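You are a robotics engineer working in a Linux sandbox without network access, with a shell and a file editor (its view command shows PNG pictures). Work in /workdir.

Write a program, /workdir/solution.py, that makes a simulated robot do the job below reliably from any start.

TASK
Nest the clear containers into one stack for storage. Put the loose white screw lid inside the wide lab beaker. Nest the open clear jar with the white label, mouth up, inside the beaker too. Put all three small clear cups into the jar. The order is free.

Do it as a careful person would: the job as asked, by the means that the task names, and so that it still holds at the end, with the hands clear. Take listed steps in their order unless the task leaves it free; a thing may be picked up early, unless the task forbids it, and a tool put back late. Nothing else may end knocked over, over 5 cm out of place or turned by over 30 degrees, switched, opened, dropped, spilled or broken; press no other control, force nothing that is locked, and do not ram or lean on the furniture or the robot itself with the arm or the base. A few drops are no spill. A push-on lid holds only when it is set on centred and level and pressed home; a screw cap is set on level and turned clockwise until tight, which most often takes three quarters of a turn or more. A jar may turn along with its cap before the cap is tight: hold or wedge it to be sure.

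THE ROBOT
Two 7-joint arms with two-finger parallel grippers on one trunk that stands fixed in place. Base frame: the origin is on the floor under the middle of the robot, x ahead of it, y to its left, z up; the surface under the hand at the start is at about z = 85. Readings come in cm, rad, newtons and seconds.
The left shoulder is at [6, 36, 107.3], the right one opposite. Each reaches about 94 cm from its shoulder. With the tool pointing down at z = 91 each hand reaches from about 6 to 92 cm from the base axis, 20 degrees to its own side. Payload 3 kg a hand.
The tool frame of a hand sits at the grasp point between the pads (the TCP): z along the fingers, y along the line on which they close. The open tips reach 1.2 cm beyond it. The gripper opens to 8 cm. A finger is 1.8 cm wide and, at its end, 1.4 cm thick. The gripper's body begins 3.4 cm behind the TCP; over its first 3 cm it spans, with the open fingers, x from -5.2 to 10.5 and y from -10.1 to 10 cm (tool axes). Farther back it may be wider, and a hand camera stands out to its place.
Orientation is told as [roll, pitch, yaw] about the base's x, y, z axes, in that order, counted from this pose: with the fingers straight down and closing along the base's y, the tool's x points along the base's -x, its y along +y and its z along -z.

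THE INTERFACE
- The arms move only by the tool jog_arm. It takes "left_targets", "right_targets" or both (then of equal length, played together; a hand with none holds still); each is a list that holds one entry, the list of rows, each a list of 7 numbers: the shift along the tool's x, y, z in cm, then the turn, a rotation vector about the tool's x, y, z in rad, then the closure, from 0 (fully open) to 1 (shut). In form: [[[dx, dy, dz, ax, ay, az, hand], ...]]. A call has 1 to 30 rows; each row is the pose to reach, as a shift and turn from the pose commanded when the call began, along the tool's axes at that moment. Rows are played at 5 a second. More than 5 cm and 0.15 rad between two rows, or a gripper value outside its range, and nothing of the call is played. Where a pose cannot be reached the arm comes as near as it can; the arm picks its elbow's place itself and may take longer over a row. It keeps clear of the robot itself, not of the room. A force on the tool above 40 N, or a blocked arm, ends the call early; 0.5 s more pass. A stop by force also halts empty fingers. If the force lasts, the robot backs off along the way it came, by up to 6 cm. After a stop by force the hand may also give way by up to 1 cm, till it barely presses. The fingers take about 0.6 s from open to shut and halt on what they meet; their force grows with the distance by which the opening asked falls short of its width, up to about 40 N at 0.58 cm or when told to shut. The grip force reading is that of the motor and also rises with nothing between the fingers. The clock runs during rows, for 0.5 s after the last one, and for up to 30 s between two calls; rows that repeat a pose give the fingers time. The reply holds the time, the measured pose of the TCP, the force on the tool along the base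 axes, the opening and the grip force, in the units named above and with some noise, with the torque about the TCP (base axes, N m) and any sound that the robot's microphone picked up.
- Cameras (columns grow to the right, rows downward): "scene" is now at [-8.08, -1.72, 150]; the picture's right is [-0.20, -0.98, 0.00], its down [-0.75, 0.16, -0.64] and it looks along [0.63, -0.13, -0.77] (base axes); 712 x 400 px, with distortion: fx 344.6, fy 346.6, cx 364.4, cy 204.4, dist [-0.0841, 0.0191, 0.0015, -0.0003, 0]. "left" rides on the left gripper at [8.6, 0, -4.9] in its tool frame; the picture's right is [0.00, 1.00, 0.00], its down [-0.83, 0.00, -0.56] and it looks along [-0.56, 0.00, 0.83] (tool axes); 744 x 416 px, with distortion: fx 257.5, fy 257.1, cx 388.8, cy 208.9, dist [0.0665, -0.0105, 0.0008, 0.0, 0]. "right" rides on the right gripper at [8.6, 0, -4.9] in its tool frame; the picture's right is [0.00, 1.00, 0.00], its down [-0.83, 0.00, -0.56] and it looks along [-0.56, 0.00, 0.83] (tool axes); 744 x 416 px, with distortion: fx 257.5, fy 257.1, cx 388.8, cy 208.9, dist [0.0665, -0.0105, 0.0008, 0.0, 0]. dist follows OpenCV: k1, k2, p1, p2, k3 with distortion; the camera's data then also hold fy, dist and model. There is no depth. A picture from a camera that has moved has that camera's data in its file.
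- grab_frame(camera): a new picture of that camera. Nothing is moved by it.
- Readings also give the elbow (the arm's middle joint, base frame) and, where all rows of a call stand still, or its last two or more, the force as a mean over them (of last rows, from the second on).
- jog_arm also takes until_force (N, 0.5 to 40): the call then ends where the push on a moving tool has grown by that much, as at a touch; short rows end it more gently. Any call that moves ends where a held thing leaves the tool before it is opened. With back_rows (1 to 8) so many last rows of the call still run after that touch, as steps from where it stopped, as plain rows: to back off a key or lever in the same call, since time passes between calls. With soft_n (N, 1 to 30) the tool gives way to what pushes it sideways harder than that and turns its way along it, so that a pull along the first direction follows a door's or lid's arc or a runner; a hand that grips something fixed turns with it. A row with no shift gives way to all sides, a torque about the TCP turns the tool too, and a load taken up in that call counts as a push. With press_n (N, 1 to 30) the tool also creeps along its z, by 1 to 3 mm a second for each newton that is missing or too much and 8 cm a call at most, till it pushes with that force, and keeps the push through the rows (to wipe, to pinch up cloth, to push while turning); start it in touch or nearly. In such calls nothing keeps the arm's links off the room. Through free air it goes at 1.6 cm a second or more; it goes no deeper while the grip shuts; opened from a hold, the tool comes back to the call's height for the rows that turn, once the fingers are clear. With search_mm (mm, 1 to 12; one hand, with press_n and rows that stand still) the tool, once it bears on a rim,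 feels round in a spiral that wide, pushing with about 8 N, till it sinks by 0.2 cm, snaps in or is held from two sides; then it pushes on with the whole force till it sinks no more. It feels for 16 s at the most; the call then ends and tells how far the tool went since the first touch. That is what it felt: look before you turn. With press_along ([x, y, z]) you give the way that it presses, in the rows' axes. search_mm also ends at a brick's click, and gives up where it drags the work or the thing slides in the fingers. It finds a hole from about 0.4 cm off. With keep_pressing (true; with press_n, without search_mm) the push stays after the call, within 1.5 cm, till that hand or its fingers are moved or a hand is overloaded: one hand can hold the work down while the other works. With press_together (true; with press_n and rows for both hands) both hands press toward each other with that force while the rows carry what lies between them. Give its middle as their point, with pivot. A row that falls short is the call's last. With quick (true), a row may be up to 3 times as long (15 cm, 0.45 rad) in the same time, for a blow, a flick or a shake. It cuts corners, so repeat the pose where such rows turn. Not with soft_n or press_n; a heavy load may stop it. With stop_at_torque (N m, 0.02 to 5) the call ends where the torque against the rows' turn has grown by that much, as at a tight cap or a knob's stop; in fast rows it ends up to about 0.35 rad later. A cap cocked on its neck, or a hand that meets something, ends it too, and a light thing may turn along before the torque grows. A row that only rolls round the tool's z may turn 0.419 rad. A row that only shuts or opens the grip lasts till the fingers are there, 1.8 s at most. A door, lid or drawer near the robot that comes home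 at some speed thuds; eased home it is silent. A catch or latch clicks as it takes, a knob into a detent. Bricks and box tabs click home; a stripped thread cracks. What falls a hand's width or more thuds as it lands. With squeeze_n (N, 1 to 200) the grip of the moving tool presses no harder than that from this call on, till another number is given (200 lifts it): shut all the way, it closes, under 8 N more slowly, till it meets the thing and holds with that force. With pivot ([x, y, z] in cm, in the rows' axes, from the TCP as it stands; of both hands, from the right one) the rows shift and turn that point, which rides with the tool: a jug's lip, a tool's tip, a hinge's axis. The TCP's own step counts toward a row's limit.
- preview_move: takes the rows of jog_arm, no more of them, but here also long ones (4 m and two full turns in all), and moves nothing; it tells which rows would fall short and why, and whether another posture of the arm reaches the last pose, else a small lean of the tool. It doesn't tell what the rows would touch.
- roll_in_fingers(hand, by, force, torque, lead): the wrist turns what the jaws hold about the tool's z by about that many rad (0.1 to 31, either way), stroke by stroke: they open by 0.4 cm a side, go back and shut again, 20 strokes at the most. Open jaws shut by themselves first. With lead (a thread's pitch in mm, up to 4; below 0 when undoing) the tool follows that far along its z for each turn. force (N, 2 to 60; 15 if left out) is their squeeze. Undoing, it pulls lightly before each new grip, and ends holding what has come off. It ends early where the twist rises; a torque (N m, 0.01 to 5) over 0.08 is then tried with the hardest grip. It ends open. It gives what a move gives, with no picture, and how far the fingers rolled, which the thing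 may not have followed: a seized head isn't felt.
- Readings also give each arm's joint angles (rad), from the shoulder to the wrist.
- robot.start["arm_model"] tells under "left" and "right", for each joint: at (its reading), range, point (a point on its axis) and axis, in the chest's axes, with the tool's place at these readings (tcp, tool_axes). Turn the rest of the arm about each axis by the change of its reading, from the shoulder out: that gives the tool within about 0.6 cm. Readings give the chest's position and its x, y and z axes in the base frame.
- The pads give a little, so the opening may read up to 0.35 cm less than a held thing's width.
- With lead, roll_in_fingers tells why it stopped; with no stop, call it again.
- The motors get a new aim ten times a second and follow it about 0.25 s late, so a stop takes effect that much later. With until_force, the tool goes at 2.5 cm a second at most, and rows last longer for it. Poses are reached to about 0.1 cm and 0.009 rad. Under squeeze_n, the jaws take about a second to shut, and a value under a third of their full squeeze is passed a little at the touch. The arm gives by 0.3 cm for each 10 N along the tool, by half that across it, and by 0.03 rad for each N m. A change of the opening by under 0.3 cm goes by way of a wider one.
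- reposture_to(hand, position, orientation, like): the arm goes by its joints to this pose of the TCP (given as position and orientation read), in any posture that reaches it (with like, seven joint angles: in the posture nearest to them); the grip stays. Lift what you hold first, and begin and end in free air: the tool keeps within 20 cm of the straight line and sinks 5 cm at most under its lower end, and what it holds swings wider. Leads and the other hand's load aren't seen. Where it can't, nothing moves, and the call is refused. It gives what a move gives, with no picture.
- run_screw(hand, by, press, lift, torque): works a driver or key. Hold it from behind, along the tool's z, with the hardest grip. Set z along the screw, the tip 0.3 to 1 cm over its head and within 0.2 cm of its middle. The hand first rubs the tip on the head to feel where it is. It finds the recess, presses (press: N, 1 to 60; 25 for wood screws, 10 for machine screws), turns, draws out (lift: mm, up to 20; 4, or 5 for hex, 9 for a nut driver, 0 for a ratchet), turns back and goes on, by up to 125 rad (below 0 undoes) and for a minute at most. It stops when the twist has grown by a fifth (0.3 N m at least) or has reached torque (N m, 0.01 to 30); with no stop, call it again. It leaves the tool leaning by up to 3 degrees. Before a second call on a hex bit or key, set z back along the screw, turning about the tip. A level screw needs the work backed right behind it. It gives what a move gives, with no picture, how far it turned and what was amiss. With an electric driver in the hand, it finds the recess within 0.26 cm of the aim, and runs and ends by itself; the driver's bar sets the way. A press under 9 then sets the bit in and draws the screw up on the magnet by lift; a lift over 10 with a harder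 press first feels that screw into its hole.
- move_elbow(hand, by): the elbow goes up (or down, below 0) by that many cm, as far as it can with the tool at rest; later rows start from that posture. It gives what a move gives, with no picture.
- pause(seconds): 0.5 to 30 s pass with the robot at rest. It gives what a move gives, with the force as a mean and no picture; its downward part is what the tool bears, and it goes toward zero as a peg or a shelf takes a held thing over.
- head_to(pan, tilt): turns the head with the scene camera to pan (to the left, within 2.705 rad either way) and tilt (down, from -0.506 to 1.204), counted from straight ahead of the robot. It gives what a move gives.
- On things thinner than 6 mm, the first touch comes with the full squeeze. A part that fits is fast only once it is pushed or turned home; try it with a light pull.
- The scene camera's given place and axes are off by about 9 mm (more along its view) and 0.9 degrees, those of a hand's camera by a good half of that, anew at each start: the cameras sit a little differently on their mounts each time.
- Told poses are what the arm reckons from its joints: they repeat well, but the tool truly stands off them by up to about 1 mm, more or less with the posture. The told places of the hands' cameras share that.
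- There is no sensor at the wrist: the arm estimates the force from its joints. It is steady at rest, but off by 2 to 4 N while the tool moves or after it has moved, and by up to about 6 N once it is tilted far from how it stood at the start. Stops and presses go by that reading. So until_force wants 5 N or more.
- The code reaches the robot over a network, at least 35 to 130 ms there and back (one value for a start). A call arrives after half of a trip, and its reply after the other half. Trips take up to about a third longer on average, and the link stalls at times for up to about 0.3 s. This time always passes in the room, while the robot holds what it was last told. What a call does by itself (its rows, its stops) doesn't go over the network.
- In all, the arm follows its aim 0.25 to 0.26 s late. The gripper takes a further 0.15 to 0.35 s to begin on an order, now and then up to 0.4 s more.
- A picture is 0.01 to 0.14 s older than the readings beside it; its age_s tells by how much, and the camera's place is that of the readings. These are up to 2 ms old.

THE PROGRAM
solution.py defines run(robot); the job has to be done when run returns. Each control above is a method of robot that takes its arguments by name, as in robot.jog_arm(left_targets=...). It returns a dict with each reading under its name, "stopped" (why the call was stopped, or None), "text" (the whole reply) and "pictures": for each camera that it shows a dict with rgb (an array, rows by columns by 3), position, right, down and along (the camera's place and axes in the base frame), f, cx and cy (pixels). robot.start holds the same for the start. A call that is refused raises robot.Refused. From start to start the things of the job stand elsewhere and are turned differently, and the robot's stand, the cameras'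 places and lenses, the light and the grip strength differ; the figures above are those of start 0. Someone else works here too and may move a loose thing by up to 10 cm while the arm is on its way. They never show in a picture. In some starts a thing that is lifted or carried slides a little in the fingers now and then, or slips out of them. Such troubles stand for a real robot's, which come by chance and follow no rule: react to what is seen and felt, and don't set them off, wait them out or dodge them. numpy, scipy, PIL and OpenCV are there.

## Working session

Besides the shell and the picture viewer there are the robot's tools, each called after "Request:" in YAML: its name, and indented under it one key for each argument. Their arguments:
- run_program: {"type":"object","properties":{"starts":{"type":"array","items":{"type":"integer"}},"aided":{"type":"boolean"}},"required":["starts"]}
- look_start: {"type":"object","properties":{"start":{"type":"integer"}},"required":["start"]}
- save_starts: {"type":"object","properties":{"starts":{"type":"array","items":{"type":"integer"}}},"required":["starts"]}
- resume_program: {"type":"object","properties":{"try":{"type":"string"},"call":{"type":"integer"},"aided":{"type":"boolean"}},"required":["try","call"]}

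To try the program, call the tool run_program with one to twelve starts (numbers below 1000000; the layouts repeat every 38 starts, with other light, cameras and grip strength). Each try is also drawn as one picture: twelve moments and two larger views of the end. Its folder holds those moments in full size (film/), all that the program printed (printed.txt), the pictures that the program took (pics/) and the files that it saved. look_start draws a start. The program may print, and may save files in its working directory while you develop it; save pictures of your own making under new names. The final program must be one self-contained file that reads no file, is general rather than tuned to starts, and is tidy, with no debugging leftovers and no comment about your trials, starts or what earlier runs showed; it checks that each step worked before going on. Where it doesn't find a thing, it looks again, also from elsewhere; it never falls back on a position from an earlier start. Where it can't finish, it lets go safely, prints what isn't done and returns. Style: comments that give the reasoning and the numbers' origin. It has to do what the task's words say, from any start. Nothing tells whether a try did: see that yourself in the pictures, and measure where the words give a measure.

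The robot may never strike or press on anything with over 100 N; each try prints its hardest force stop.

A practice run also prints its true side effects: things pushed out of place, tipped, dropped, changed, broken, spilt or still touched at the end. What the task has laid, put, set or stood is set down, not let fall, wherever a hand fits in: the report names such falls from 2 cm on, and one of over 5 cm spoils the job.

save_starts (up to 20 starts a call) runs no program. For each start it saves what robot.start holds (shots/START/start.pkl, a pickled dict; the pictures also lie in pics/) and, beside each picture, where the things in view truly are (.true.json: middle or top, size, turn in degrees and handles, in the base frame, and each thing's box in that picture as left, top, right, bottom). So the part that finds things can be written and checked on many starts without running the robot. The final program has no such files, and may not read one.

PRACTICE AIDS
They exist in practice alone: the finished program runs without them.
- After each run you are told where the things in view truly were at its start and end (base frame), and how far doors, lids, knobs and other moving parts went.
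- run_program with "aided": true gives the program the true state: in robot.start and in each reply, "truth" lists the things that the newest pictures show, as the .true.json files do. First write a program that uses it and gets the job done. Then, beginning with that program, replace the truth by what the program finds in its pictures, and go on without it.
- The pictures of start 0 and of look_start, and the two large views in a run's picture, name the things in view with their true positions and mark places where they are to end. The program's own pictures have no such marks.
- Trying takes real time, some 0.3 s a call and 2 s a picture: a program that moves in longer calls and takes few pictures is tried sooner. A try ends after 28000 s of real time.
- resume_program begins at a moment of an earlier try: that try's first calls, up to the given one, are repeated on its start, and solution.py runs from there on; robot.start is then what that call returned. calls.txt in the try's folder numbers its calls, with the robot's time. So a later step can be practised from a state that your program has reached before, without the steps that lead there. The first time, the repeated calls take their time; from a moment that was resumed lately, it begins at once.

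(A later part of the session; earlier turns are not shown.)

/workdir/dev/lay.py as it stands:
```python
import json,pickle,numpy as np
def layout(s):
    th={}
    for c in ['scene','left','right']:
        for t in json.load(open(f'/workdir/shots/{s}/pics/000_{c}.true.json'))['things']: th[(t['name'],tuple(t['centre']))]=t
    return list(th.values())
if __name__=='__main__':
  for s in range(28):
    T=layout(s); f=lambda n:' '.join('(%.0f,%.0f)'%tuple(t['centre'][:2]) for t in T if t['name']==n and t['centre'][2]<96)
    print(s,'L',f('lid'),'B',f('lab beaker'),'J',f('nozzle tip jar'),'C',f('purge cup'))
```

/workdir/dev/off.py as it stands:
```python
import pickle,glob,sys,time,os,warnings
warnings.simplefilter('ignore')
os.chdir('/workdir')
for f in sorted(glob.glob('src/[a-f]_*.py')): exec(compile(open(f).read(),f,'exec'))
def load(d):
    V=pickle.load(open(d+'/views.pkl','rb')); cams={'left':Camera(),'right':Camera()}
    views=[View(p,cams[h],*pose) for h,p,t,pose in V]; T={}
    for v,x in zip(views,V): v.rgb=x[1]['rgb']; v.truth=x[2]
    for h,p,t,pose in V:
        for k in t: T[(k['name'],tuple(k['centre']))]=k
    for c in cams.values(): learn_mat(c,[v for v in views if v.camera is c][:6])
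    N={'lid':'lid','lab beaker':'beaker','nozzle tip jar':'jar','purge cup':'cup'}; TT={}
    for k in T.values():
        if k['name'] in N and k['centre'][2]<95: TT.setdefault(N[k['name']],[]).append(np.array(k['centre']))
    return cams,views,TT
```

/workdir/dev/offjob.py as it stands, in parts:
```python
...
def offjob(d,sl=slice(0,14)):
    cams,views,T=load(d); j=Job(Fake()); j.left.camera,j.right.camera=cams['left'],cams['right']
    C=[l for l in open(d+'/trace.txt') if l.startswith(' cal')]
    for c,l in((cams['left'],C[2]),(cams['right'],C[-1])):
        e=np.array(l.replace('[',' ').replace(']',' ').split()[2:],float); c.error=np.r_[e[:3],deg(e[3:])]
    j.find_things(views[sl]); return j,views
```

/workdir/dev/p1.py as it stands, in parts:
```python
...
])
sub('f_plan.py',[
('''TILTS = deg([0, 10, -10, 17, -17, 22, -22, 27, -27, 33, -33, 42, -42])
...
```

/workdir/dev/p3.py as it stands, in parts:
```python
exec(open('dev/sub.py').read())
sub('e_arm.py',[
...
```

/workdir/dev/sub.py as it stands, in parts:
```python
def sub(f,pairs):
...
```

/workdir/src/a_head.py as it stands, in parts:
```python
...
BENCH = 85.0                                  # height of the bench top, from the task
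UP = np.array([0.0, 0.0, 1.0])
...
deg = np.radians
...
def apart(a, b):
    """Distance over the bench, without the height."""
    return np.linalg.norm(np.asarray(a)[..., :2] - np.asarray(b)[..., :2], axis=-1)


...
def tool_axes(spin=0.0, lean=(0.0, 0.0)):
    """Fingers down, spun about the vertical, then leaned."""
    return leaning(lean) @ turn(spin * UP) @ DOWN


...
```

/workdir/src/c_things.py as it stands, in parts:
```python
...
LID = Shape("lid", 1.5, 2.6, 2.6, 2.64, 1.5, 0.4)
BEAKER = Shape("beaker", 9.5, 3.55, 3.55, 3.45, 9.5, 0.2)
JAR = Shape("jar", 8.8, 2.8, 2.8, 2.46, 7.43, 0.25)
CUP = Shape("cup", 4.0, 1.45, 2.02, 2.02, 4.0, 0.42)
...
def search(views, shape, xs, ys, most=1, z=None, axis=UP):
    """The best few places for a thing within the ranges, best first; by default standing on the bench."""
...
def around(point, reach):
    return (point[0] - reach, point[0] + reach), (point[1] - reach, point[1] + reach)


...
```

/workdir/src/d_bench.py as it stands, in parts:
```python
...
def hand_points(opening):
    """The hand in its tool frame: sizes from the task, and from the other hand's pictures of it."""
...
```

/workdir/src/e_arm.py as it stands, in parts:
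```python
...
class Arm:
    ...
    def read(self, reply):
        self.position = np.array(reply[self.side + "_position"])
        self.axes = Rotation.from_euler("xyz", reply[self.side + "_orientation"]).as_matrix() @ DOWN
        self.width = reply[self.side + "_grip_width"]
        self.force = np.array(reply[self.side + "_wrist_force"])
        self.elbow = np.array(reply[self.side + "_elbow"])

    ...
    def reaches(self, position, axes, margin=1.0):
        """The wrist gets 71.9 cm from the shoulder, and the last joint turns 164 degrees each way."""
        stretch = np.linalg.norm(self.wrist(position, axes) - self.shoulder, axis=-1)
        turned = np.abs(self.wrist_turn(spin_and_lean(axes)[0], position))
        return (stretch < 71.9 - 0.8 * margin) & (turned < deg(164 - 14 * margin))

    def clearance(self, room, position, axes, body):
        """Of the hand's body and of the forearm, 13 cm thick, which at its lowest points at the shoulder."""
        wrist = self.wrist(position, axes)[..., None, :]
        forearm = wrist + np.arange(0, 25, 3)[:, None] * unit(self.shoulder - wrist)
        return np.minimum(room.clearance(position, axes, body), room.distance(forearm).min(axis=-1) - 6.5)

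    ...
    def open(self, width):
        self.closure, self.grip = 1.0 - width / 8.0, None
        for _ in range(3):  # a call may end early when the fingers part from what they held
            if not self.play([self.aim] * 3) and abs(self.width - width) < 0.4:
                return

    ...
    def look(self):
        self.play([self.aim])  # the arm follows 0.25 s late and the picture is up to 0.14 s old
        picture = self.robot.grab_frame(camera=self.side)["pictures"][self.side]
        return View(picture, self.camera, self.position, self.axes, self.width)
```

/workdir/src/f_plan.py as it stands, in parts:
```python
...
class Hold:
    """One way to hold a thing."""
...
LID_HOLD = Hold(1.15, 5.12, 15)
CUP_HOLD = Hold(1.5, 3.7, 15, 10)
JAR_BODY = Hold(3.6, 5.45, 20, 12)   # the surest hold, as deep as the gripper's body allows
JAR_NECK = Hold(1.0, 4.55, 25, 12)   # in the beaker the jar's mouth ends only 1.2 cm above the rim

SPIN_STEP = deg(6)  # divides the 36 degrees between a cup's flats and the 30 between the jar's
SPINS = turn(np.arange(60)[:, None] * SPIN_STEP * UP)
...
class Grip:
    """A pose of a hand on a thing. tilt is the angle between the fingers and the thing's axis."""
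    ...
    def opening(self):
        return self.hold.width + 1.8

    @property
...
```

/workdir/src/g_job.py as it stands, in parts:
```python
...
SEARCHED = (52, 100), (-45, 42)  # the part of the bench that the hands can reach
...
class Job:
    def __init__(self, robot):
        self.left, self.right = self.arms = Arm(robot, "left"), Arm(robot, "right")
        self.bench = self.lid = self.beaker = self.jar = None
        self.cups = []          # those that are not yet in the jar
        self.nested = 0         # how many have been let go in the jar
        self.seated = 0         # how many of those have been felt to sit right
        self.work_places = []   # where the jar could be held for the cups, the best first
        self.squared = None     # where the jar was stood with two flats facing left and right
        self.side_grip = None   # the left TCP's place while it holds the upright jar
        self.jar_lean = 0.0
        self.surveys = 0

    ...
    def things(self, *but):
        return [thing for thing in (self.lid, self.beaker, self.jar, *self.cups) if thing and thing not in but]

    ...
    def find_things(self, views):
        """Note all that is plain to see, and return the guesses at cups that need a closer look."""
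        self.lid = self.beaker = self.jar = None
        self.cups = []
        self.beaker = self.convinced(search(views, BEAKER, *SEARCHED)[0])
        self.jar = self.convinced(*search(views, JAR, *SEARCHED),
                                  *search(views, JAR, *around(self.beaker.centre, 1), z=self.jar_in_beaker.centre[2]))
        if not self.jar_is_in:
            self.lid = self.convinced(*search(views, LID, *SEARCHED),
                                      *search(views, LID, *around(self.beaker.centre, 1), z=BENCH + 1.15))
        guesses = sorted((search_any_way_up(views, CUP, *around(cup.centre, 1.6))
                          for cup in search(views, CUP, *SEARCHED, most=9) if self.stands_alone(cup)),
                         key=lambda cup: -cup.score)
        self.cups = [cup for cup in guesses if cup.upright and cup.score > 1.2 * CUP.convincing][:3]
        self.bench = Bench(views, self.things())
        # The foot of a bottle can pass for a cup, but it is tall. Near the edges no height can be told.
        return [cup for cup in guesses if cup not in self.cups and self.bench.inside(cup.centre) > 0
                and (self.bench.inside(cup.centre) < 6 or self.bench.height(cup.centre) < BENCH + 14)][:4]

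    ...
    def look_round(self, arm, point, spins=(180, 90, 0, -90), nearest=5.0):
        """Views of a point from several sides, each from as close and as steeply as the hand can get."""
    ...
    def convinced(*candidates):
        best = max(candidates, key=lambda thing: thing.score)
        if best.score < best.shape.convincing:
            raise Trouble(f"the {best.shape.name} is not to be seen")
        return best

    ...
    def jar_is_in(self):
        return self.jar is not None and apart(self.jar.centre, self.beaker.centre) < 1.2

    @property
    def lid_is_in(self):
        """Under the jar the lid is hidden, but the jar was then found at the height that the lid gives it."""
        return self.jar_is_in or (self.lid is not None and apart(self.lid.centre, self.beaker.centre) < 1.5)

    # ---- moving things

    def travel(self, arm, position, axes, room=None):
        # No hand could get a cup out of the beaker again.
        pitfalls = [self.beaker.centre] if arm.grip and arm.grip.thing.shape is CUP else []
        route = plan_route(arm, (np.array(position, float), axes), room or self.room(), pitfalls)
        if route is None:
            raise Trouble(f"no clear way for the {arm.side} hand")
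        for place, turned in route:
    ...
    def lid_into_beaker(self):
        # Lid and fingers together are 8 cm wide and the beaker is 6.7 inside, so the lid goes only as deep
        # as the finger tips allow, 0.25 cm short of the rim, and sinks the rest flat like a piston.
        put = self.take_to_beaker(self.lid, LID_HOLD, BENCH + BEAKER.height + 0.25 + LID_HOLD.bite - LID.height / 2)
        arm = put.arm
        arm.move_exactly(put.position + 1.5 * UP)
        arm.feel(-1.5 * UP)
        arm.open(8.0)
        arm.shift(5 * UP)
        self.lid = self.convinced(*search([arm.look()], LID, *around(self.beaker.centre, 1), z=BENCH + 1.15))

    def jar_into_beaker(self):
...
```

```bash
cd /workdir; cat src/b_view.py src/c_things.py; cat dev/offjob.py; cat runs/073_start4/printed.txt | cut -c1-220 | tail -70; ls runs/073_start4
```

```text
# ---------------------------------------------------------------- pictures

@dataclass
class Camera:
    """What is learned about one hand camera: how it really sits, and how it sees the mat."""
    error: np.ndarray = field(default_factory=lambda: np.zeros(6))  # shift and turn, in its own axes
    mat: np.ndarray = None                                          # the mat's blueness and greenness
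    landmarks: list = field(default_factory=list)                   # (thing, views) to work the error out from

    def place(self, told):
        position, axes = told
        return position + axes @ self.error[:3], axes @ turn(self.error[3:])


class View:
    """One picture of a hand camera, with its geometry."""

    def __init__(self, picture, camera, tcp, tool, opening):
        self.camera = camera
        self.lens = [float(picture[key]) for key in ("f", "fy", "cx", "cy")]
        self.distortion = [float(value) for value in picture["dist"]]
        axes = Rotation.from_matrix(np.array([picture[key] for key in ("right", "down", "along")]).T)
        self.told = np.array(picture["position"], float), axes.as_matrix()

        # In logarithms, light and shade change the brightness but not the two colour measures.
        light = np.log(cv2.GaussianBlur(picture["rgb"].astype(np.float32), (0, 0), 0.7) + 2.0)
        # The hand's own fingers, drawn a little fat, are blanked out.
        fingers = np.zeros(light.shape[:2], np.uint8)
        for side in (-1, 1):
            corners = [(x * half, side * (opening / 2 + y), z)
                       for z, half, back in ((1.5, 1.2, 1.8), (-3.4, 1.5, 3.2))
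                       for x in (-1, 1) for y in (-0.3, back)]
            outline = np.stack(self.pixels(tcp + np.array(corners) @ tool.T, 3.0), -1)
            cv2.fillConvexPoly(fingers, cv2.convexHull(outline.astype(np.int32)), 1)
        light[fingers > 0] = np.nan
        red, green, blue = light.transpose(2, 0, 1)
        self.brightness = (red + green + blue) / 3
        self.blueness = cv2.GaussianBlur(blue - red, (0, 0), 0.7)
        self.greenness = cv2.GaussianBlur(green - (blue + red) / 2, (0, 0), 0.7)

    @property
    def position(self):
        return self.camera.place(self.told)[0]

    def pixels(self, points, widest=1.8):
        """Columns and rows of points. Those behind the camera or far outside land off the picture."""
        position, axes = self.camera.place(self.told)
        local = (points - position).astype(np.float32) @ axes.astype(np.float32)
        depth = np.maximum(local[..., 2], 1e-3)
        x, y = (np.clip(local[..., i] / depth, -widest, widest) for i in (0, 1))
        k1, k2, p1, p2, k3 = self.distortion
        square = x * x + y * y
        held = np.minimum(square, 3.5)  # the polynomial holds only out to the picture's corners
        radial = 1 + held * (k1 + held * (k2 + held * k3))
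        fx, fy, cx, cy = self.lens
        return (fx * (x * radial + 2 * p1 * x * y + p2 * (square + 2 * x * x)) + cx,
                fy * (y * radial + 2 * p2 * x * y + p1 * (square + 2 * y * y)) + cy)

    def read(self, image, points):
        """An image's values at a table of points; NaN outside the picture and behind the fingers."""
        return cv2.remap(image, *self.pixels(points), cv2.INTER_LINEAR,
                         borderMode=cv2.BORDER_CONSTANT, borderValue=np.nan)

    @cached_property
    def paleness(self):
        """0 on the blue mat, about 0.4 through a clear cup and 1 on white or grey things."""
        return (np.float32(self.camera.mat[0]) - self.blueness) / np.float32(0.36)

    @cached_property
    def bare(self):
        """1 where the mat is seen, 0 elsewhere. Black plastic can match its hue, but is far darker."""
        hue = (np.abs(self.paleness) < 0.22) & (np.abs(self.greenness - self.camera.mat[1]) < 0.06)
        level = np.median(self.brightness[hue]) if hue.any() else 0.0
        mask = (hue & (np.abs(self.brightness - level) < 0.6)).astype(np.uint8)
        return cv2.morphologyEx(cv2.medianBlur(mask, 3), cv2.MORPH_OPEN, np.ones((3, 3))).astype(np.float32)


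def learn_mat(camera, views):
    """The mat is what most of the bench in front of the robot shows."""
    bench = grid((68, 84), (-25, 30), 0.5, BENCH)
    camera.mat = np.array([np.nanmedian([view.read(getattr(view, name), bench) for view in views])
                           for name in ("blueness", "greenness")])


# ---------------------------------------------------------------- finding the things

@dataclass(frozen=True)
class Shape:
    """A round thing; sizes as the cameras and the grip measure them."""
    name: str
    height: float
    foot_radius: float
    top_radius: float
    mark_radius: float   # the circle that shows best: the lid's edge, the beaker's rim, the jar's white collar
    mark_height: float
    convincing: float    # the least score that counts as seen; bare bench and look-alikes stay below it

    def lying(self, angle):
        """Its axis when it lies on its side with the mouth toward angle."""
        return unit(np.append(heading(angle), (self.top_radius - self.foot_radius) / self.height))

    def resting(self, axis):
        """The height of its centre when it touches the bench with this axis."""
        across, along = np.hypot(*axis[:2]), axis[2] * self.height / 2
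        return BENCH + max(self.foot_radius * across + along, self.top_radius * across - along)


LID = Shape("lid", 1.5, 2.6, 2.6, 2.64, 1.5, 0.4)
BEAKER = Shape("beaker", 9.5, 3.55, 3.55, 3.45, 9.5, 0.2)
JAR = Shape("jar", 8.8, 2.8, 2.8, 2.46, 7.43, 0.25)
CUP = Shape("cup", 4.0, 1.45, 2.02, 2.02, 4.0, 0.42)


@dataclass(eq=False)
class Thing:
    shape: Shape
    centre: np.ndarray
    axis: np.ndarray = field(default_factory=UP.copy)  # from its foot to its mouth
    score: float = 0.0

    @property
    def top(self):
        return self.centre + self.axis * self.shape.height / 2

    @property
    def mark(self):
        return self.centre + self.axis * (self.shape.mark_height - self.shape.height / 2)

    @property
    def upright(self):
        return self.axis[2] > 0.9

    def distance(self, points, flat=False):
        """From points to the cylinder round the thing; flat takes them at the height of its centre."""
        way = (points - self.centre) * [1, 1, not flat]
        along = way @ self.axis
        across = np.linalg.norm(way - along[..., None] * self.axis, axis=-1)
        return np.hypot(np.maximum(np.abs(along) - self.shape.height / 2, 0),
                        np.maximum(across - self.shape.top_radius, 0))


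def spokes(axis, count=32):
    """Unit vectors all round an axis."""
    first = unit(np.cross(axis, [1.0, 0.0, 0.0] if abs(axis[0]) < 0.7 else UP))
    angles = np.arange(count)[:, None] * 2 * np.pi / count
    return np.cos(angles) * first + np.sin(angles) * np.cross(axis, first)


def outline(shape, centres, axis, eye, grow):
    """Points round the silhouette of a cone, grown by some cm, for each of many centres."""
    way = eye - centres
    up = way @ axis
    near = way - up[:, None] * axis
    distance = np.linalg.norm(near, axis=1) + 1e-6
    near = near / distance[:, None]
    middle, slope = (shape.top_radius + shape.foot_radius) / 2, (shape.top_radius - shape.foot_radius) / shape.height
    graze = np.arccos(np.clip((middle + slope * up) / distance, -0.99, 0.99))[:, None]
    # Each end shows the arc that faces away from the eye if the eye is beyond that end, else the near one.
    arc, side = np.linspace(-0.9, 0.9, 11), np.linspace(-0.7, 0.7, 3)
    angles = [np.where(end * up[:, None] > shape.height / 2, np.pi + arc * (np.pi - graze), arc * graze)
              for end in (-1, 1)] + [graze + 0 * side, -graze + 0 * side]
    levels = np.concatenate([-np.ones(11), np.ones(11), side, side]) * shape.height / 2
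    angles = np.concatenate(angles, axis=1)[..., None]
    out = np.cos(angles) * near[:, None] + np.sin(angles) * np.cross(axis, near)[:, None]
    points = centres[:, None] + levels[:, None] * axis + (middle + slope * levels)[:, None] * out
    # Step off the outline square to the line of sight, so that the step shows at its full size.
    sight = unit(points - eye)
    along = np.where(np.arange(len(levels))[:, None] < 22, np.cross(axis, out), axis + slope * out)
    normal = unit(np.cross(sight, along) + 1e-9)
    normal *= np.sign(((points - centres[:, None]) * normal).sum(axis=2, keepdims=True))
    return [points + normal * step for step in grow]


def evidence(view, shape, centres, axis, gap):
    """For each centre, how well each of some 30 probes bears the thing out: up to 1, NaN where unseen.

    gap is how far to each side of an edge the probes reach.
    """
    if shape is CUP:
        # A cup has no edge of its own, it only makes the mat behind it paler.
        inside, outside = (view.read(view.paleness, points)
                           for points in outline(shape, centres, axis, view.position, (-gap, gap)))
        step = np.tanh((inside - outside) / 0.25) * (np.abs(outside) < 0.45)
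        return step * np.clip((1.15 - inside) / 0.2, 0, 1) - 0.5 * (np.abs(inside) < 0.08)
    marks, rays = centres[:, None] + axis * (shape.mark_height - shape.height / 2), spokes(axis) * shape.mark_radius
    gap /= shape.mark_radius
    if shape is LID:
        inside, outside = (view.read(view.brightness, marks + rays * size) for size in (1 - gap, 1 + gap))
        white = view.read(view.paleness, marks + rays * 0.6) > 0.7
        return np.tanh((inside - outside) / 0.5) * white
    # The jar's collar is a white line, the beaker's rim a dark one.
    inner, line, outer = (view.read(view.brightness, marks + rays * size) for size in (0.94 - gap, 1, 1.06 + gap))
    sign = 1 if shape is JAR else -1
    return np.tanh(np.maximum(np.minimum(sign * (line - inner), sign * (line - outer)), -0.05) / 0.2)


def scores(views, shape, centres, axis=UP, gap=0.25):
    """The mean evidence over all views; the few probes added keep a sliver of outline from scoring high."""
    flat = centres.reshape(-1, 3)
    total, count = np.zeros(len(flat)), np.full(len(flat), 6.0 * np.sqrt(len(views)))
    for view in views:
        for first in range(0, len(flat), 2000):
            part = slice(first, first + 2000)
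            table = evidence(view, shape, flat[part], axis, gap)
            total[part] += np.nansum(table, axis=1)
            count[part] += np.isfinite(table).sum(axis=1)
    return (total / count).reshape(centres.shape[:-1])


def refine(views, thing, ways=np.eye(3)[:2], step=0.15):
    """Climb to the best centre along the given ways, with ever finer steps."""
    moves = np.array(list(itertools.product(range(-2, 3), repeat=len(ways)))) @ np.array(ways)
    centre = thing.centre
    while step > 0.01:
        tries = centre + moves * step
        centre = tries[scores(views, thing.shape, tries, thing.axis, max(step, 0.12)).argmax()]
        step /= 2
    return replace(thing, centre=centre, score=float(scores(views, thing.shape, centre[None], thing.axis)[0]))


def search(views, shape, xs, ys, most=1, z=None, axis=UP):
    """The best few places for a thing within the ranges, best first; by default standing on the bench."""
    step = 0.4 if shape is CUP else 0.3
    places = grid(xs, ys, step, shape.resting(axis) if z is None else z)
    table = scores(views, shape, places, axis)
    found = []
    for _ in range(most):
        best = places[np.unravel_index(table.argmax(), table.shape)]
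        table[apart(places, best) < 1.8 * shape.top_radius] = -1
        found.append(refine(views, Thing(shape, best, axis)))
    return sorted(found, key=lambda thing: -thing.score)


def search_any_way_up(views, shape, xs, ys):
    """The best pose for a thing that may have fallen: upright, upside down or on its side."""
    def best(axes, xs, ys):
        return max((search(views, shape, xs, ys, axis=axis)[0] for axis in axes), key=lambda thing: thing.score)

    thing = best([UP, -UP] + [shape.lying(angle) for angle in deg(np.arange(0, 360, 30))], xs, ys)
    if abs(thing.axis[2]) > 0.9:
        return thing
    angles = np.arctan2(thing.axis[1], thing.axis[0]) + deg(np.arange(-20, 21, 5))
    return best([shape.lying(angle) for angle in angles], *around(thing.centre, 0.8))


def search_roughly(views, shape, xs, ys):
    """Where a thing stands, to 2 cm: before calibration the views disagree by that much."""
    places = grid(xs, ys, 0.3, BENCH + shape.height / 2)
    table = sum(ndimage.maximum_filter(scores([view], shape, places), 13) for view in views)
    return Thing(shape, places[np.unravel_index(ndimage.gaussian_filter(table, 3).argmax(), table.shape)])


def around(point, reach):
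    return (point[0] - reach, point[0] + reach), (point[1] - reach, point[1] + reach)


def calibrate(camera, views, things):
    """Find how the camera sits on its mount: every view has to put each thing in the same place.

    Its told place is off by up to 1.5 cm, while a cup has to be set over the jar's neck to 0.1 cm.
    Earlier calls still count.
    """
    camera.landmarks += [(replace(thing), views) for thing in things]
    for _ in range(2):  # the first round makes more of the things recognisable for the second
        sightings = [(index, view.told, ray) for index, (thing, views) in enumerate(camera.landmarks)
                     for view in views for ray in sight(view, thing)]

        def misses(unknowns):
            camera.error = unknowns[:6]
            places = unknowns[6:].reshape(-1, 2)
            # The first terms lean weakly toward what was told, in case the views leave something open.
            parts = [unknowns[:3] * 0.02, unknowns[3:6], (unknowns[6:] - first[6:]) * 0.002]
            for index, told, ray in sightings:
                position, axes = camera.place(told)
                parts.append(np.cross(np.append(places[index], camera.landmarks[index][0].mark[2]) - position, axes @ ray))
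            return np.concatenate(parts)

        unknowns = first = np.concatenate([camera.error] + [thing.mark[:2] for thing, _ in camera.landmarks])
        for scale in (1.0, 0.2, 0.05):  # a false sighting loses its say as the scale shrinks
            unknowns = optimize.least_squares(misses, unknowns, loss="cauchy", f_scale=scale, x_scale="jac").x
        camera.error = unknowns[:6]


def sight(view, thing):
    """The ray to a thing's mark in the camera's own axes, if all of the mark shows; as a list of one or none."""
    seen = max((search([view], thing.shape, *around(thing.centre, 2.7), z=thing.centre[2] + off)[0]
                for off in (-1.0, 0.0, 1.0)), key=lambda guess: guess.score)
    seen = refine([view], seen, view.told[1].T * [[1], [1], [3]], 0.1)
    whole = np.isfinite(evidence(view, seen.shape, seen.centre[None], UP, 0.25)).mean() > 0.8
    position, axes = view.camera.place(view.told)
    return [axes.T @ unit(seen.mark - position)] * bool(whole and seen.score > 1.2 * thing.shape.convincing)


exec(open('/workdir/dev/off.py').read()); exec(compile(open('src/g_job.py').read(),'g','exec'))
class Fake:
    start={h+k:v for h,s in(('left',1),('right',-1)) for k,v in(('_position',[45,38*s,120]),('_orientation',[0,0,0]),('_grip_width',8),('_elbow',[0,36*s,139]),('_wrist_force',[0,0,0]))}
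    def preview_move(s,**k): return {'text':''}
def offjob(d,sl=slice(0,14)):
    cams,views,T=load(d); j=Job(Fake()); j.left.camera,j.right.camera=cams['left'],cams['right']
    C=[l for l in open(d+'/trace.txt') if l.startswith(' cal')]
    for c,l in((cams['left'],C[2]),(cams['right'],C[-1])):
        e=np.array(l.replace('[',' ').replace(']',' ').split()[2:],float); c.error=np.r_[e[:3],deg(e[3:])]
    j.find_things(views[sl]); return j,views
stock l(66,-8)e-5+9+5s79 b(74,1)e+12+8+5s68 j(73,-9)e-7+11+0s72 c(85,-5)e-1+7+0s80 c(70,-17)e+1+3+0s80 c(69,14)e-4+12+0s78
 104 lid l t17 ; 145 cup l t0 ; 186 jar r t0 yaw+0; again r c(81,4)e-16+15+0 off10.0
 mouth j(65,-7)e+2+11+5; 275 cup r t0 yaw+0; seat 87.5; 346 cup r t0 yaw+0; mouth j(65,-6)e+0+11+8; neck 87.4 91.2; seat 87.4 90.1;Looking again: no hand can get at the cups that are left
stock l(74,1)e-6+14+5s67 b(74,1)e+11+8+5s71 j(65,-6)e-2+11+0s71 c(81,4)e-14+1+0s69
Looking again: no hand can get at the cups that are left
stock l(74,1)e-8+14+5s64 b(74,1)e+12+6+5s66 j(65,-6)e-2+13+0s70 c(81,4)e-13+5+0s70
Looking again: no hand can get at the cups that are left
stock l(74,1)e-8+16+5s62 b(74,1)e+12+8+5s69 j(65,-6)e-0+13+0s69 c(81,4)e-7+2+0s65
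Looking again: no hand can get at the cups that are left
CUT rounds
calls.txt
film
film.png
pics
printed.txt
solution.py
trace.txt
views.pkl
```

```bash
cd /workdir; cat dev/t18.py; cat dev/t14.py; ls runs/073_start4/pics | tail -30; python3 dev/lay.py
```

```text
import sys,time; exec(open('/workdir/dev/offjob.py').read())
for d in sys.argv[1:]:
    j,views=offjob('runs/'+d)
    j.lid.centre=j.beaker.centre.copy(); t=time.time(); j.choose_work_places()
    print(d,'work',[p.centre[1] for p in j.work_places],[c.centre[:2].round() for c in j.awkward_cups(j.work_place)],'%.1fs'%(time.time()-t))
exec(open('/workdir/dev/offjob.py').read())
j,views=offjob('runs/056_start15',slice(64,78)); j.squared=j.jar.centre.copy()
for t in j.things(): print(t.shape.name,t.centre.round(1),round(t.score,2))
H=j.bench.heights; c=j.bench.cells
m=(c[...,0]>80)&(c[...,0]<92)&(c[...,1]<-15)&(c[...,1]>-28); print(np.percentile(H[m&(H>85)]-85,[5,25,50,75,100]))
for cut in (0,1):
  if cut: H[m]=np.minimum(H[m],88.3)
  for cup in j.cups:
    room=j.room(cup); print('cup',cup.centre.round(1))
    for a in j.arms:
      for tilt in deg([17,22,27,32,37,42,52,-17,-22,-27,-32,-37,-42,-52]):
        g=Grip(a,cup,CUP_HOLD,tilt); axes=SPINS@tool_axes(0,(tilt,0))
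        r0=a.reaches(g.position,axes); r1=a.reaches(g.position+12*UP,axes)
        cl=room.clearance(g.position,axes,hand_points(g.opening+.4))
        if r0.any() and cl[r0].max()>0: print(a.side,'%3.0f'%np.degrees(tilt),'reach',r0.sum(),r1.sum(),'clear max %.1f'%cl.max(),'both %.1f'%(cl[r0].max() if r0.any() else -9),'%.1f'%(cl[r0&r1].max() if (r0&r1).any() else -9))
556_right.json
556_right.png
563_left.json
563_left.png
566_left.json
566_left.png
569_left.json
569_left.png
572_left.json
572_left.png
575_left.json
575_left.png
578_left.json
578_left.png
581_left.json
581_left.png
587_right.json
587_right.png
590_right.json
590_right.png
593_right.json
593_right.png
596_right.json
596_right.png
600_right.json
600_right.png
603_right.json
603_right.png
606_right.json
606_right.png
0 L (66,-8) B (64,3) J (63,16) C (71,13) (72,-24) (73,-13)
1 L (71,2) B (74,16) J (80,-6) C (78,1) (89,-6) (89,4)
2 L (61,-8) B (63,4) J (67,14) C (74,1) (66,-22) (61,-39)
3 L (66,-8) B (66,24) J (66,12) C (74,-8) (77,5) (70,-22)
4 L (66,-8) B (74,1) J (73,-9) C (69,14) (70,-17) (85,-5)
5 L (66,-3) B (72,22) J (82,7) C (74,-2) (73,-23) (62,5)
6 L (71,2) B (83,4) J (76,33) C (77,20) (94,-28) (70,-13)
7 L (61,-8) B (75,-7) J (66,11) C (58,6) (63,-30) (79,-35)
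8 L (71,2) B (72,20) J (89,-6) C (77,-1) (89,2) (76,-12)
9 L (66,2) B (75,14) J (77,2) C (68,22) (85,-29) (73,-20)
10 L (61,2) B (68,32) J (70,12) C (75,4) (79,-25) (57,-18)
11 L (61,-8) B (65,20) J (77,7) C (58,0) (85,-22) (71,-5)
12 L (71,-3) B (76,10) J (68,22) C (78,-1) (77,-19) (70,-15)
13 L (61,2) B (72,10) J (58,20) C (69,20) (65,-24) (76,-2)
14 L (66,-8) B (80,3) J (70,14) C (81,-10) (89,-30) (70,-23)
15 L (71,-3) B (76,11) J (87,9) C (86,2) (81,-33) (89,-12)
16 L (66,-8) B (72,6) J (71,15) C (79,-5) (84,-15) (66,-20)
17 L (71,-8) B (73,9) J (77,18) C (78,-7) (71,-36) (71,-22)
18 L (71,-3) B (74,20) J (85,8) C (83,-1) (71,-31) (77,-12)
19 L (61,-8) B (60,13) J (64,3) C (68,-7) (65,-25) (59,-26)
20 L (61,-3) B (61,19) J (69,-8) C (75,-2) (73,-30) (60,-23)
21 L (66,2) B (65,22) J (80,-3) C (72,8) (70,-15) (68,-24)
22 L (71,-8) B (74,1) J (69,16) C (85,-11) (74,-20) (73,-34)
23 L (71,-3) B (72,17) J (82,7) C (83,-1) (86,-10) (68,-26)
24 L (66,-3) B (68,23) J (81,8) C (78,-5) (70,-23) (76,-30)
25 L (61,-3) B (68,26) J (68,14) C (60,17) (72,-9) (58,-12)
26 L (71,-3) B (76,7) J (78,16) C (79,-1) (71,-26) (68,-34)
27 L (66,-3) B (64,28) J (76,8) C (63,7) (83,-4) (75,-12)
```

```bash
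cd /workdir; cat > dev/t20.py <<'E'
exec(open('/workdir/dev/offjob.py').read())
import pickle
j,views=offjob('runs/073_start4',slice(-14,None)); j.squared=j.jar.centre.copy()
for t in j.things(): print(t.shape.name,t.centre.round(1),round(t.score,2))
H=j.bench.heights; c=j.bench.cells
img=np.clip((H-85)*12,0,255).astype(np.uint8)[::-1,::-1]
img=cv2.applyColorMap(cv2.resize(img,None,fx=4,fy=4,interpolation=cv2.INTER_NEAREST),cv2.COLORMAP_JET)
def px(p): return (int((62-p[1])*8),int((112-p[0])*8))
for t in j.things(): cv2.circle(img,px(t.centre),int(t.shape.top_radius*8),(255,255,255),1)
cv2.imwrite('v/h.png',img)
for cup in j.cups:
    room=j.room(cup); print('cup',cup.centre.round(1))
    for a in j.arms:
      for tilt in deg([0,10,17,22,27,33,42,50,60,-10,-17,-22,-27,-33,-42,-50,-60]):
        g=Grip(a,cup,CUP_HOLD,tilt); axes=SPINS@tool_axes(0,(tilt,0))
        r0=a.reaches(g.position,axes); r1=a.reaches(g.position+12*UP,axes)
        cl=a.clearance(room,g.position,axes,hand_points(g.opening+.4))
        print(a.side,'%3.0f'%np.degrees(tilt),'reach',r0.sum(),r1.sum(),'clear max %.1f'%cl.max(),'both %.1f'%(cl[r0].max() if r0.any() else -9),'%.1f'%(cl[r0&r1].max() if (r0&r1).any() else -9))
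E
python3 dev/t20.py
```

```text
lid [74.1  1.5 86.2] 0.64
beaker [74.1  1.5 89.8] 0.69
jar [64.6 -5.9 89.4] 0.7
cup [80.9  4.  87. ] 0.66
cup [80.9  4.  87. ]
left   0 reach 0 0 clear max 0.0 both -9.0 -9.0
left  10 reach 21 13 clear max 0.0 both 0.0 0.0
left  17 reach 25 21 clear max 0.5 both 0.0 0.0
left  22 reach 25 23 clear max 0.9 both 0.0 0.0
left  27 reach 26 24 clear max 0.0 both 0.0 0.0
left  33 reach 26 25 clear max 0.0 both 0.0 0.0
left  42 reach 26 25 clear max 0.0 both 0.0 0.0
left  50 reach 26 26 clear max -0.6 both -0.6 -0.6
left  60 reach 26 26 clear max -2.4 both -2.4 -2.4
left -10 reach 13 9 clear max 0.0 both 0.0 0.0
left -17 reach 15 13 clear max 0.5 both 0.0 0.0
left -22 reach 15 14 clear max 0.5 both 0.0 0.0
left -27 reach 16 15 clear max 0.0 both 0.0 0.0
left -33 reach 16 15 clear max 0.0 both 0.0 0.0
left -42 reach 16 15 clear max 0.0 both 0.0 0.0
left -50 reach 16 16 clear max 0.0 both 0.0 0.0
left -60 reach 16 16 clear max 0.0 both 0.0 0.0
right   0 reach 0 0 clear max 0.0 both -9.0 -9.0
right  10 reach 0 0 clear max 0.0 both -9.0 -9.0
right  17 reach 9 0 clear max 0.5 both 0.0 -9.0
right  22 reach 15 12 clear max 0.9 both 0.0 0.0
right  27 reach 18 16 clear max 0.0 both 0.0 0.0
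right  33 reach 20 18 clear max 0.0 both 0.0 0.0
right  42 reach 21 20 clear max 0.0 both 0.0 0.0
right  50 reach 22 22 clear max -0.6 both -0.6 -0.6
right  60 reach 22 22 clear max -2.4 both -2.4 -2.4
right -10 reach 0 0 clear max 0.0 both -9.0 -9.0
right -17 reach 7 0 clear max 0.5 both 0.0 -9.0
right -22 reach 10 9 clear max 0.5 both 0.0 0.0
right -27 reach 12 11 clear max 0.0 both 0.0 0.0
right -33 reach 13 12 clear max 0.0 both 0.0 0.0
right -42 reach 13 13 clear max 0.0 both 0.0 0.0
right -50 reach 14 14 clear max 0.0 both 0.0 0.0
right -60 reach 14 14 clear max 0.0 both 0.0 0.0
```

View /workdir/runs/073_start4/pics/600_right.png

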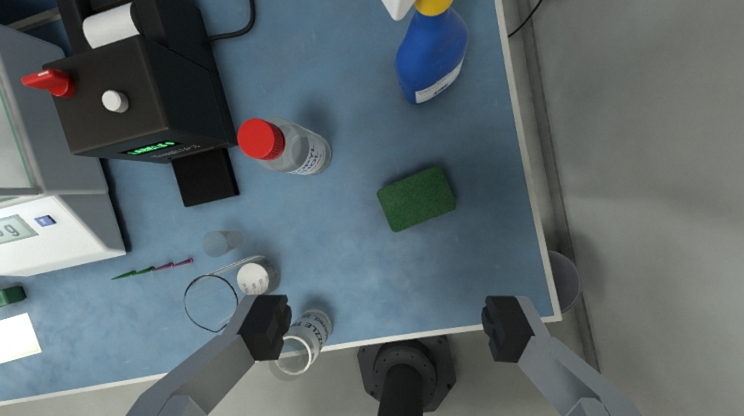

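```bash
cd /workdir; for d in runs/0[5-7]*; do echo -n "$d: "; grep -o "again [lr] [a-z]([0-9,-]*)[^ ]* off[0-9.]*" $d/printed.txt | awk '{split($4,a,"off"); if (a[2]>1.5) printf "%s %s; ", $3,$4}'; echo; done 2>/dev/null | grep -v ': $'; cat dev/hooks.py | head -120
```

```text
runs/053_start19: c(68,-14)e-2+9+0 off6.4; 
runs/057_start1: j(73,-0)e-6-3+0 off7.0; 
runs/057_start26: c(75,-30)e-9+5+0 off5.2; 
runs/070_start19: c(64,-16)e+2+9+0 off9.4; 
runs/070_start26: j(70,-10)e-13+2+0 off5.6; 
runs/070_start6: j(71,-2)e-2+9+0 off6.5; 
runs/070_start8: c(75,-28)e-14-9+0 off8.4; 
runs/072_start15: c(84,-4)e+6+14+0 off9.6; 
runs/073_start4: c(81,4)e-16+15+0 off10.0; 
runs/073_start9: j(72,-4)e-13+10+0 off7.5; 
def _s(r,j):
    T=list(D.truth.values()); print('stock',' '.join(err(t,T)+'s%.0f'%(100*t.score) for t in j.things()))
hook(Job,'take_stock',_s,lambda j:D.truth.clear())
def _a(r,j,a,t):
    n=near(t)
    if r>0.35 or (n and apart(n['centre'],t.centre)>0.3): print(' again',a.side[0],err(t),'off%.1f'%r)
hook(Job,'find_again',_a)
def _t(g,j,t,*a,**k):
    if g:
        peek(g.arm); n=near(t); s=np.degrees(spin_and_lean(g.axes)[0]); P=360/max(g.hold.flats,1)
        print(' %d'%g.arm.robot.calls,t.shape.name,g.arm.side[0],'t%.0f'%np.degrees(g.tilt),'' if n is None or not k.get('on_flats') else 'yaw%+.0f'%wrap(n['yaw']-s-(15 if t.shape is JAR else 0),P),end=';')
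hook(Job,'take',_t)
def _m(r,j):
    n=near(j.jar)
    if n and np.abs(n['centre']-j.jar.centre).max()>0.1: print(' mouth',err(j.jar),end=';')
hook(Job,'measure_mouth',_m)
def _d(r,j,*a): peek(j.right); print(' in',' '.join(x.split()[-3] for x in stack(j).split('|') if len(x.split())>3))

_cal=calibrate
def calibrate(c,v,t): _cal(c,v,t); D.cal=getattr(D,'cal',[])+[c.error.copy()]; print(' cal',len(v),np.round(c.error[:3],2),np.round(np.degrees(c.error[3:]),2),file=TR)
def _i(r,j,g):
    n=near(g); print(' insp(%.0f,%.0f)s%.0f'%(*g.centre[:2],100*g.score),*['%s s%.0f az%.1f h%.0f T%s'%(err(c),100*c.score,c.axis[2],np.degrees(np.arctan2(c.axis[1],c.axis[0])),near(c) and near(c)['tilt']) for c in r])
hook(Job,'inspect',_i)
def _n(r,j,m):
    if r: peek(j.right); print(' neck',*[x.split()[-3] for x in stack(j).split('|') if len(x.split())>3],end=';')
hook(Job,'cup_in_neck',_n)
def _p(r,j):
    peek(j.right)
    if j.nested==3 or 'neck' in getattr(D,'x','neck'): print(' seat',' '.join(x.split()[-3] for x in stack(j).split('|') if len(x.split())>3),end=';')
hook(Job,'seat_top_cup',_p)

def _t2(j):
    D.n=getattr(D,'n',0)+1
    if D.n>MAXROUNDS: raise SystemError('rounds')
MAXROUNDS=5
hook(Job,'let_go',None,_t2)
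```

```bash
cd /workdir; cat dev/sub.py; cat dev/xb.py; cat dev/y11.py; cp -r src dev/src_v2; cat > dev/p4.py <<'E'
exec(open('dev/sub.py').read())
sub('f_plan.py',[
("JAR_NECK = Hold(1.0, 4.55, 25, 12)   # in the beaker the jar's mouth ends only 1.2 cm above the rim\n",
 "JAR_NECK = Hold(1.0, 4.55, 25, 12)   # in the beaker the jar's mouth ends only 1.2 cm above the rim\n"
 "BEAKER_HOLD = Hold(3.0, 7.0, 20)\n"
 "HOLDS = {LID: [LID_HOLD], CUP: [CUP_HOLD], JAR: [JAR_BODY, JAR_NECK], BEAKER: [BEAKER_HOLD]}\n"),
("        return self.hold.width + 1.8\n","        return min(self.hold.width + 1.8, 8.0)\n"),
])
sub('g_job.py',[
("""        self.bench = self.lid = self.beaker = self.jar = None
""","""        self.bench = self.beaker = self.jar = None
        self.lid = None         # while it is not in the beaker
        self.lid_is_in = False
"""),
("""        self.lid = self.beaker = self.jar = None
        self.cups = []
""","""        self.lid = self.beaker = self.jar = None
        self.cups, self.lid_is_in = [], False
"""),
("""        if not self.jar_is_in:
            self.lid = self.convinced(*search(views, LID, *SEARCHED),
                                      *search(views, LID, *around(self.beaker.centre, 1), z=BENCH + 1.15))
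""","""        # Under the jar the lid is hidden, but the jar was then found at the height that the lid gives it.
        lid = None if self.jar_is_in else self.convinced(*search(views, LID, *SEARCHED), self.lid_in_beaker(views))
        self.lid_is_in = lid is None or apart(lid.centre, self.beaker.centre) < 1.5
        self.lid = None if self.lid_is_in else lid
"""),
(("""    @property
    def lid_is_in(self):""","    # ---- moving things"),
'''    def lid_in_beaker(self, views):
        """The best guess at the lid on the beaker's floor."""
        return search(views, LID, *around(self.beaker.centre, 1), z=BENCH + 0.4 + LID.height / 2)[0]

'''),
("""        self.lid = self.convinced(*search([arm.look()], LID, *around(self.beaker.centre, 1), z=BENCH + 1.15))
""","""        views = [arm.look()]
        if self.lid_in_beaker(views).score < LID.convincing:
            views = self.look_round(arm, self.beaker.top, nearest=9.0)
        self.convinced(self.lid_in_beaker(views))
        self.lid, self.lid_is_in = None, True
"""),
])
E
python3 dev/p4.py; grep -n "lid_is_in\|# ---- moving" src/g_job.py; grep -l "lid is not to be seen" runs/07[23]*/printed.txt
```

```text
def sub(f,pairs):
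    f='/workdir/src/'+f; s=open(f).read()
    for a,b in pairs:
        if isinstance(a,tuple):
            i=s.index(a[0]); j=s.index(a[1],i) if a[1] else len(s); s=s[:i]+b+s[j:]
        else:
            assert a in s,(f,a); s=s.replace(a,b)
    open(f,'w').write(s)
import glob,sys
s=''.join(open(f).read() for f in sorted(glob.glob('/workdir/src/*.py')))+'\n'+open('/workdir/dev/xbase.py').read()+open('/workdir/dev/%s.py'%sys.argv[1]).read()
open('/workdir/solution.py','w').write(s); compile(s,'s','exec')
def run(robot):
    L,R=Arm(robot,'left'),Arm(robot,'right')
    def show(a,tag,r=None):
        r=r or robot.pause(seconds=0.5); e=np.array(r[a.side+'_elbow']); n=unit(a.wrist(a.position,a.axes)-a.shoulder); s=unit(np.cross(UP,n)); u=np.cross(n,s)
        print(tag,'sw%.0f'%np.degrees(np.arctan2((e-a.shoulder)@s,(e-a.shoulder)@u)),e.round().astype(int),np.round(r[a.side+'_joint angles'],1).tolist())
    print(np.round(robot.start['arm_model']['left']['range'],2).tolist())
    for a in (L,R): a.move([45,38*a.sign,120],DOWN); show(a,'park')
    for k in range(2):
        R.move([60,-8,106],tool_axes(deg(90))); R.move([60,-8,106],tool_axes(deg(180))); show(R,'180')
        for _ in range(4): R.shift(-3*UP); R.shift(3*UP)
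        show(R,'180b'); R.move([65,-25,106],tool_axes(deg(0))); show(R,'0')
    R.move([60,-8,106],tool_axes(deg(180))); r=robot.move_elbow(hand='right',by=20.); R.read(r); show(R,'up',r); print(r['text'][:200], np.round(R.position-R.aim[0],2))
    R.shift(2*UP); show(R,'after'); print(np.round(R.position-R.aim[0],2))
    R.move([45,-38,120],DOWN); show(R,'park')
    for k in range(2):
        L.move(SIDE_GRIP_ENTRY,SIDE_GRIP); show(L,'entry'); L.move([49,-6,92.5]); show(L,'low'); L.move(SIDE_GRIP_ENTRY); L.move([45,38,120],DOWN); show(L,'park')
    r=robot.reposture_to(hand='left',position=[45,38,120],orientation=[0,0,0],like=[0,0,0,2.1,0,1.0,0]); L.read(r); show(L,'re',r); print(r['text'][:200])
24:        self.lid_is_in = False
94:        self.cups, self.lid_is_in = [], False
100:        self.lid_is_in = lid is None or apart(lid.centre, self.beaker.centre) < 1.5
101:        self.lid = None if self.lid_is_in else lid
171:    # ---- moving things
311:        self.lid, self.lid_is_in = None, True
599:        return ["the lid is not in the beaker"] * (not self.lid_is_in) \
604:        if not self.lid_is_in:
runs/072_start8/printed.txt
runs/073_start0/printed.txt
runs/073_start7/printed.txt
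```

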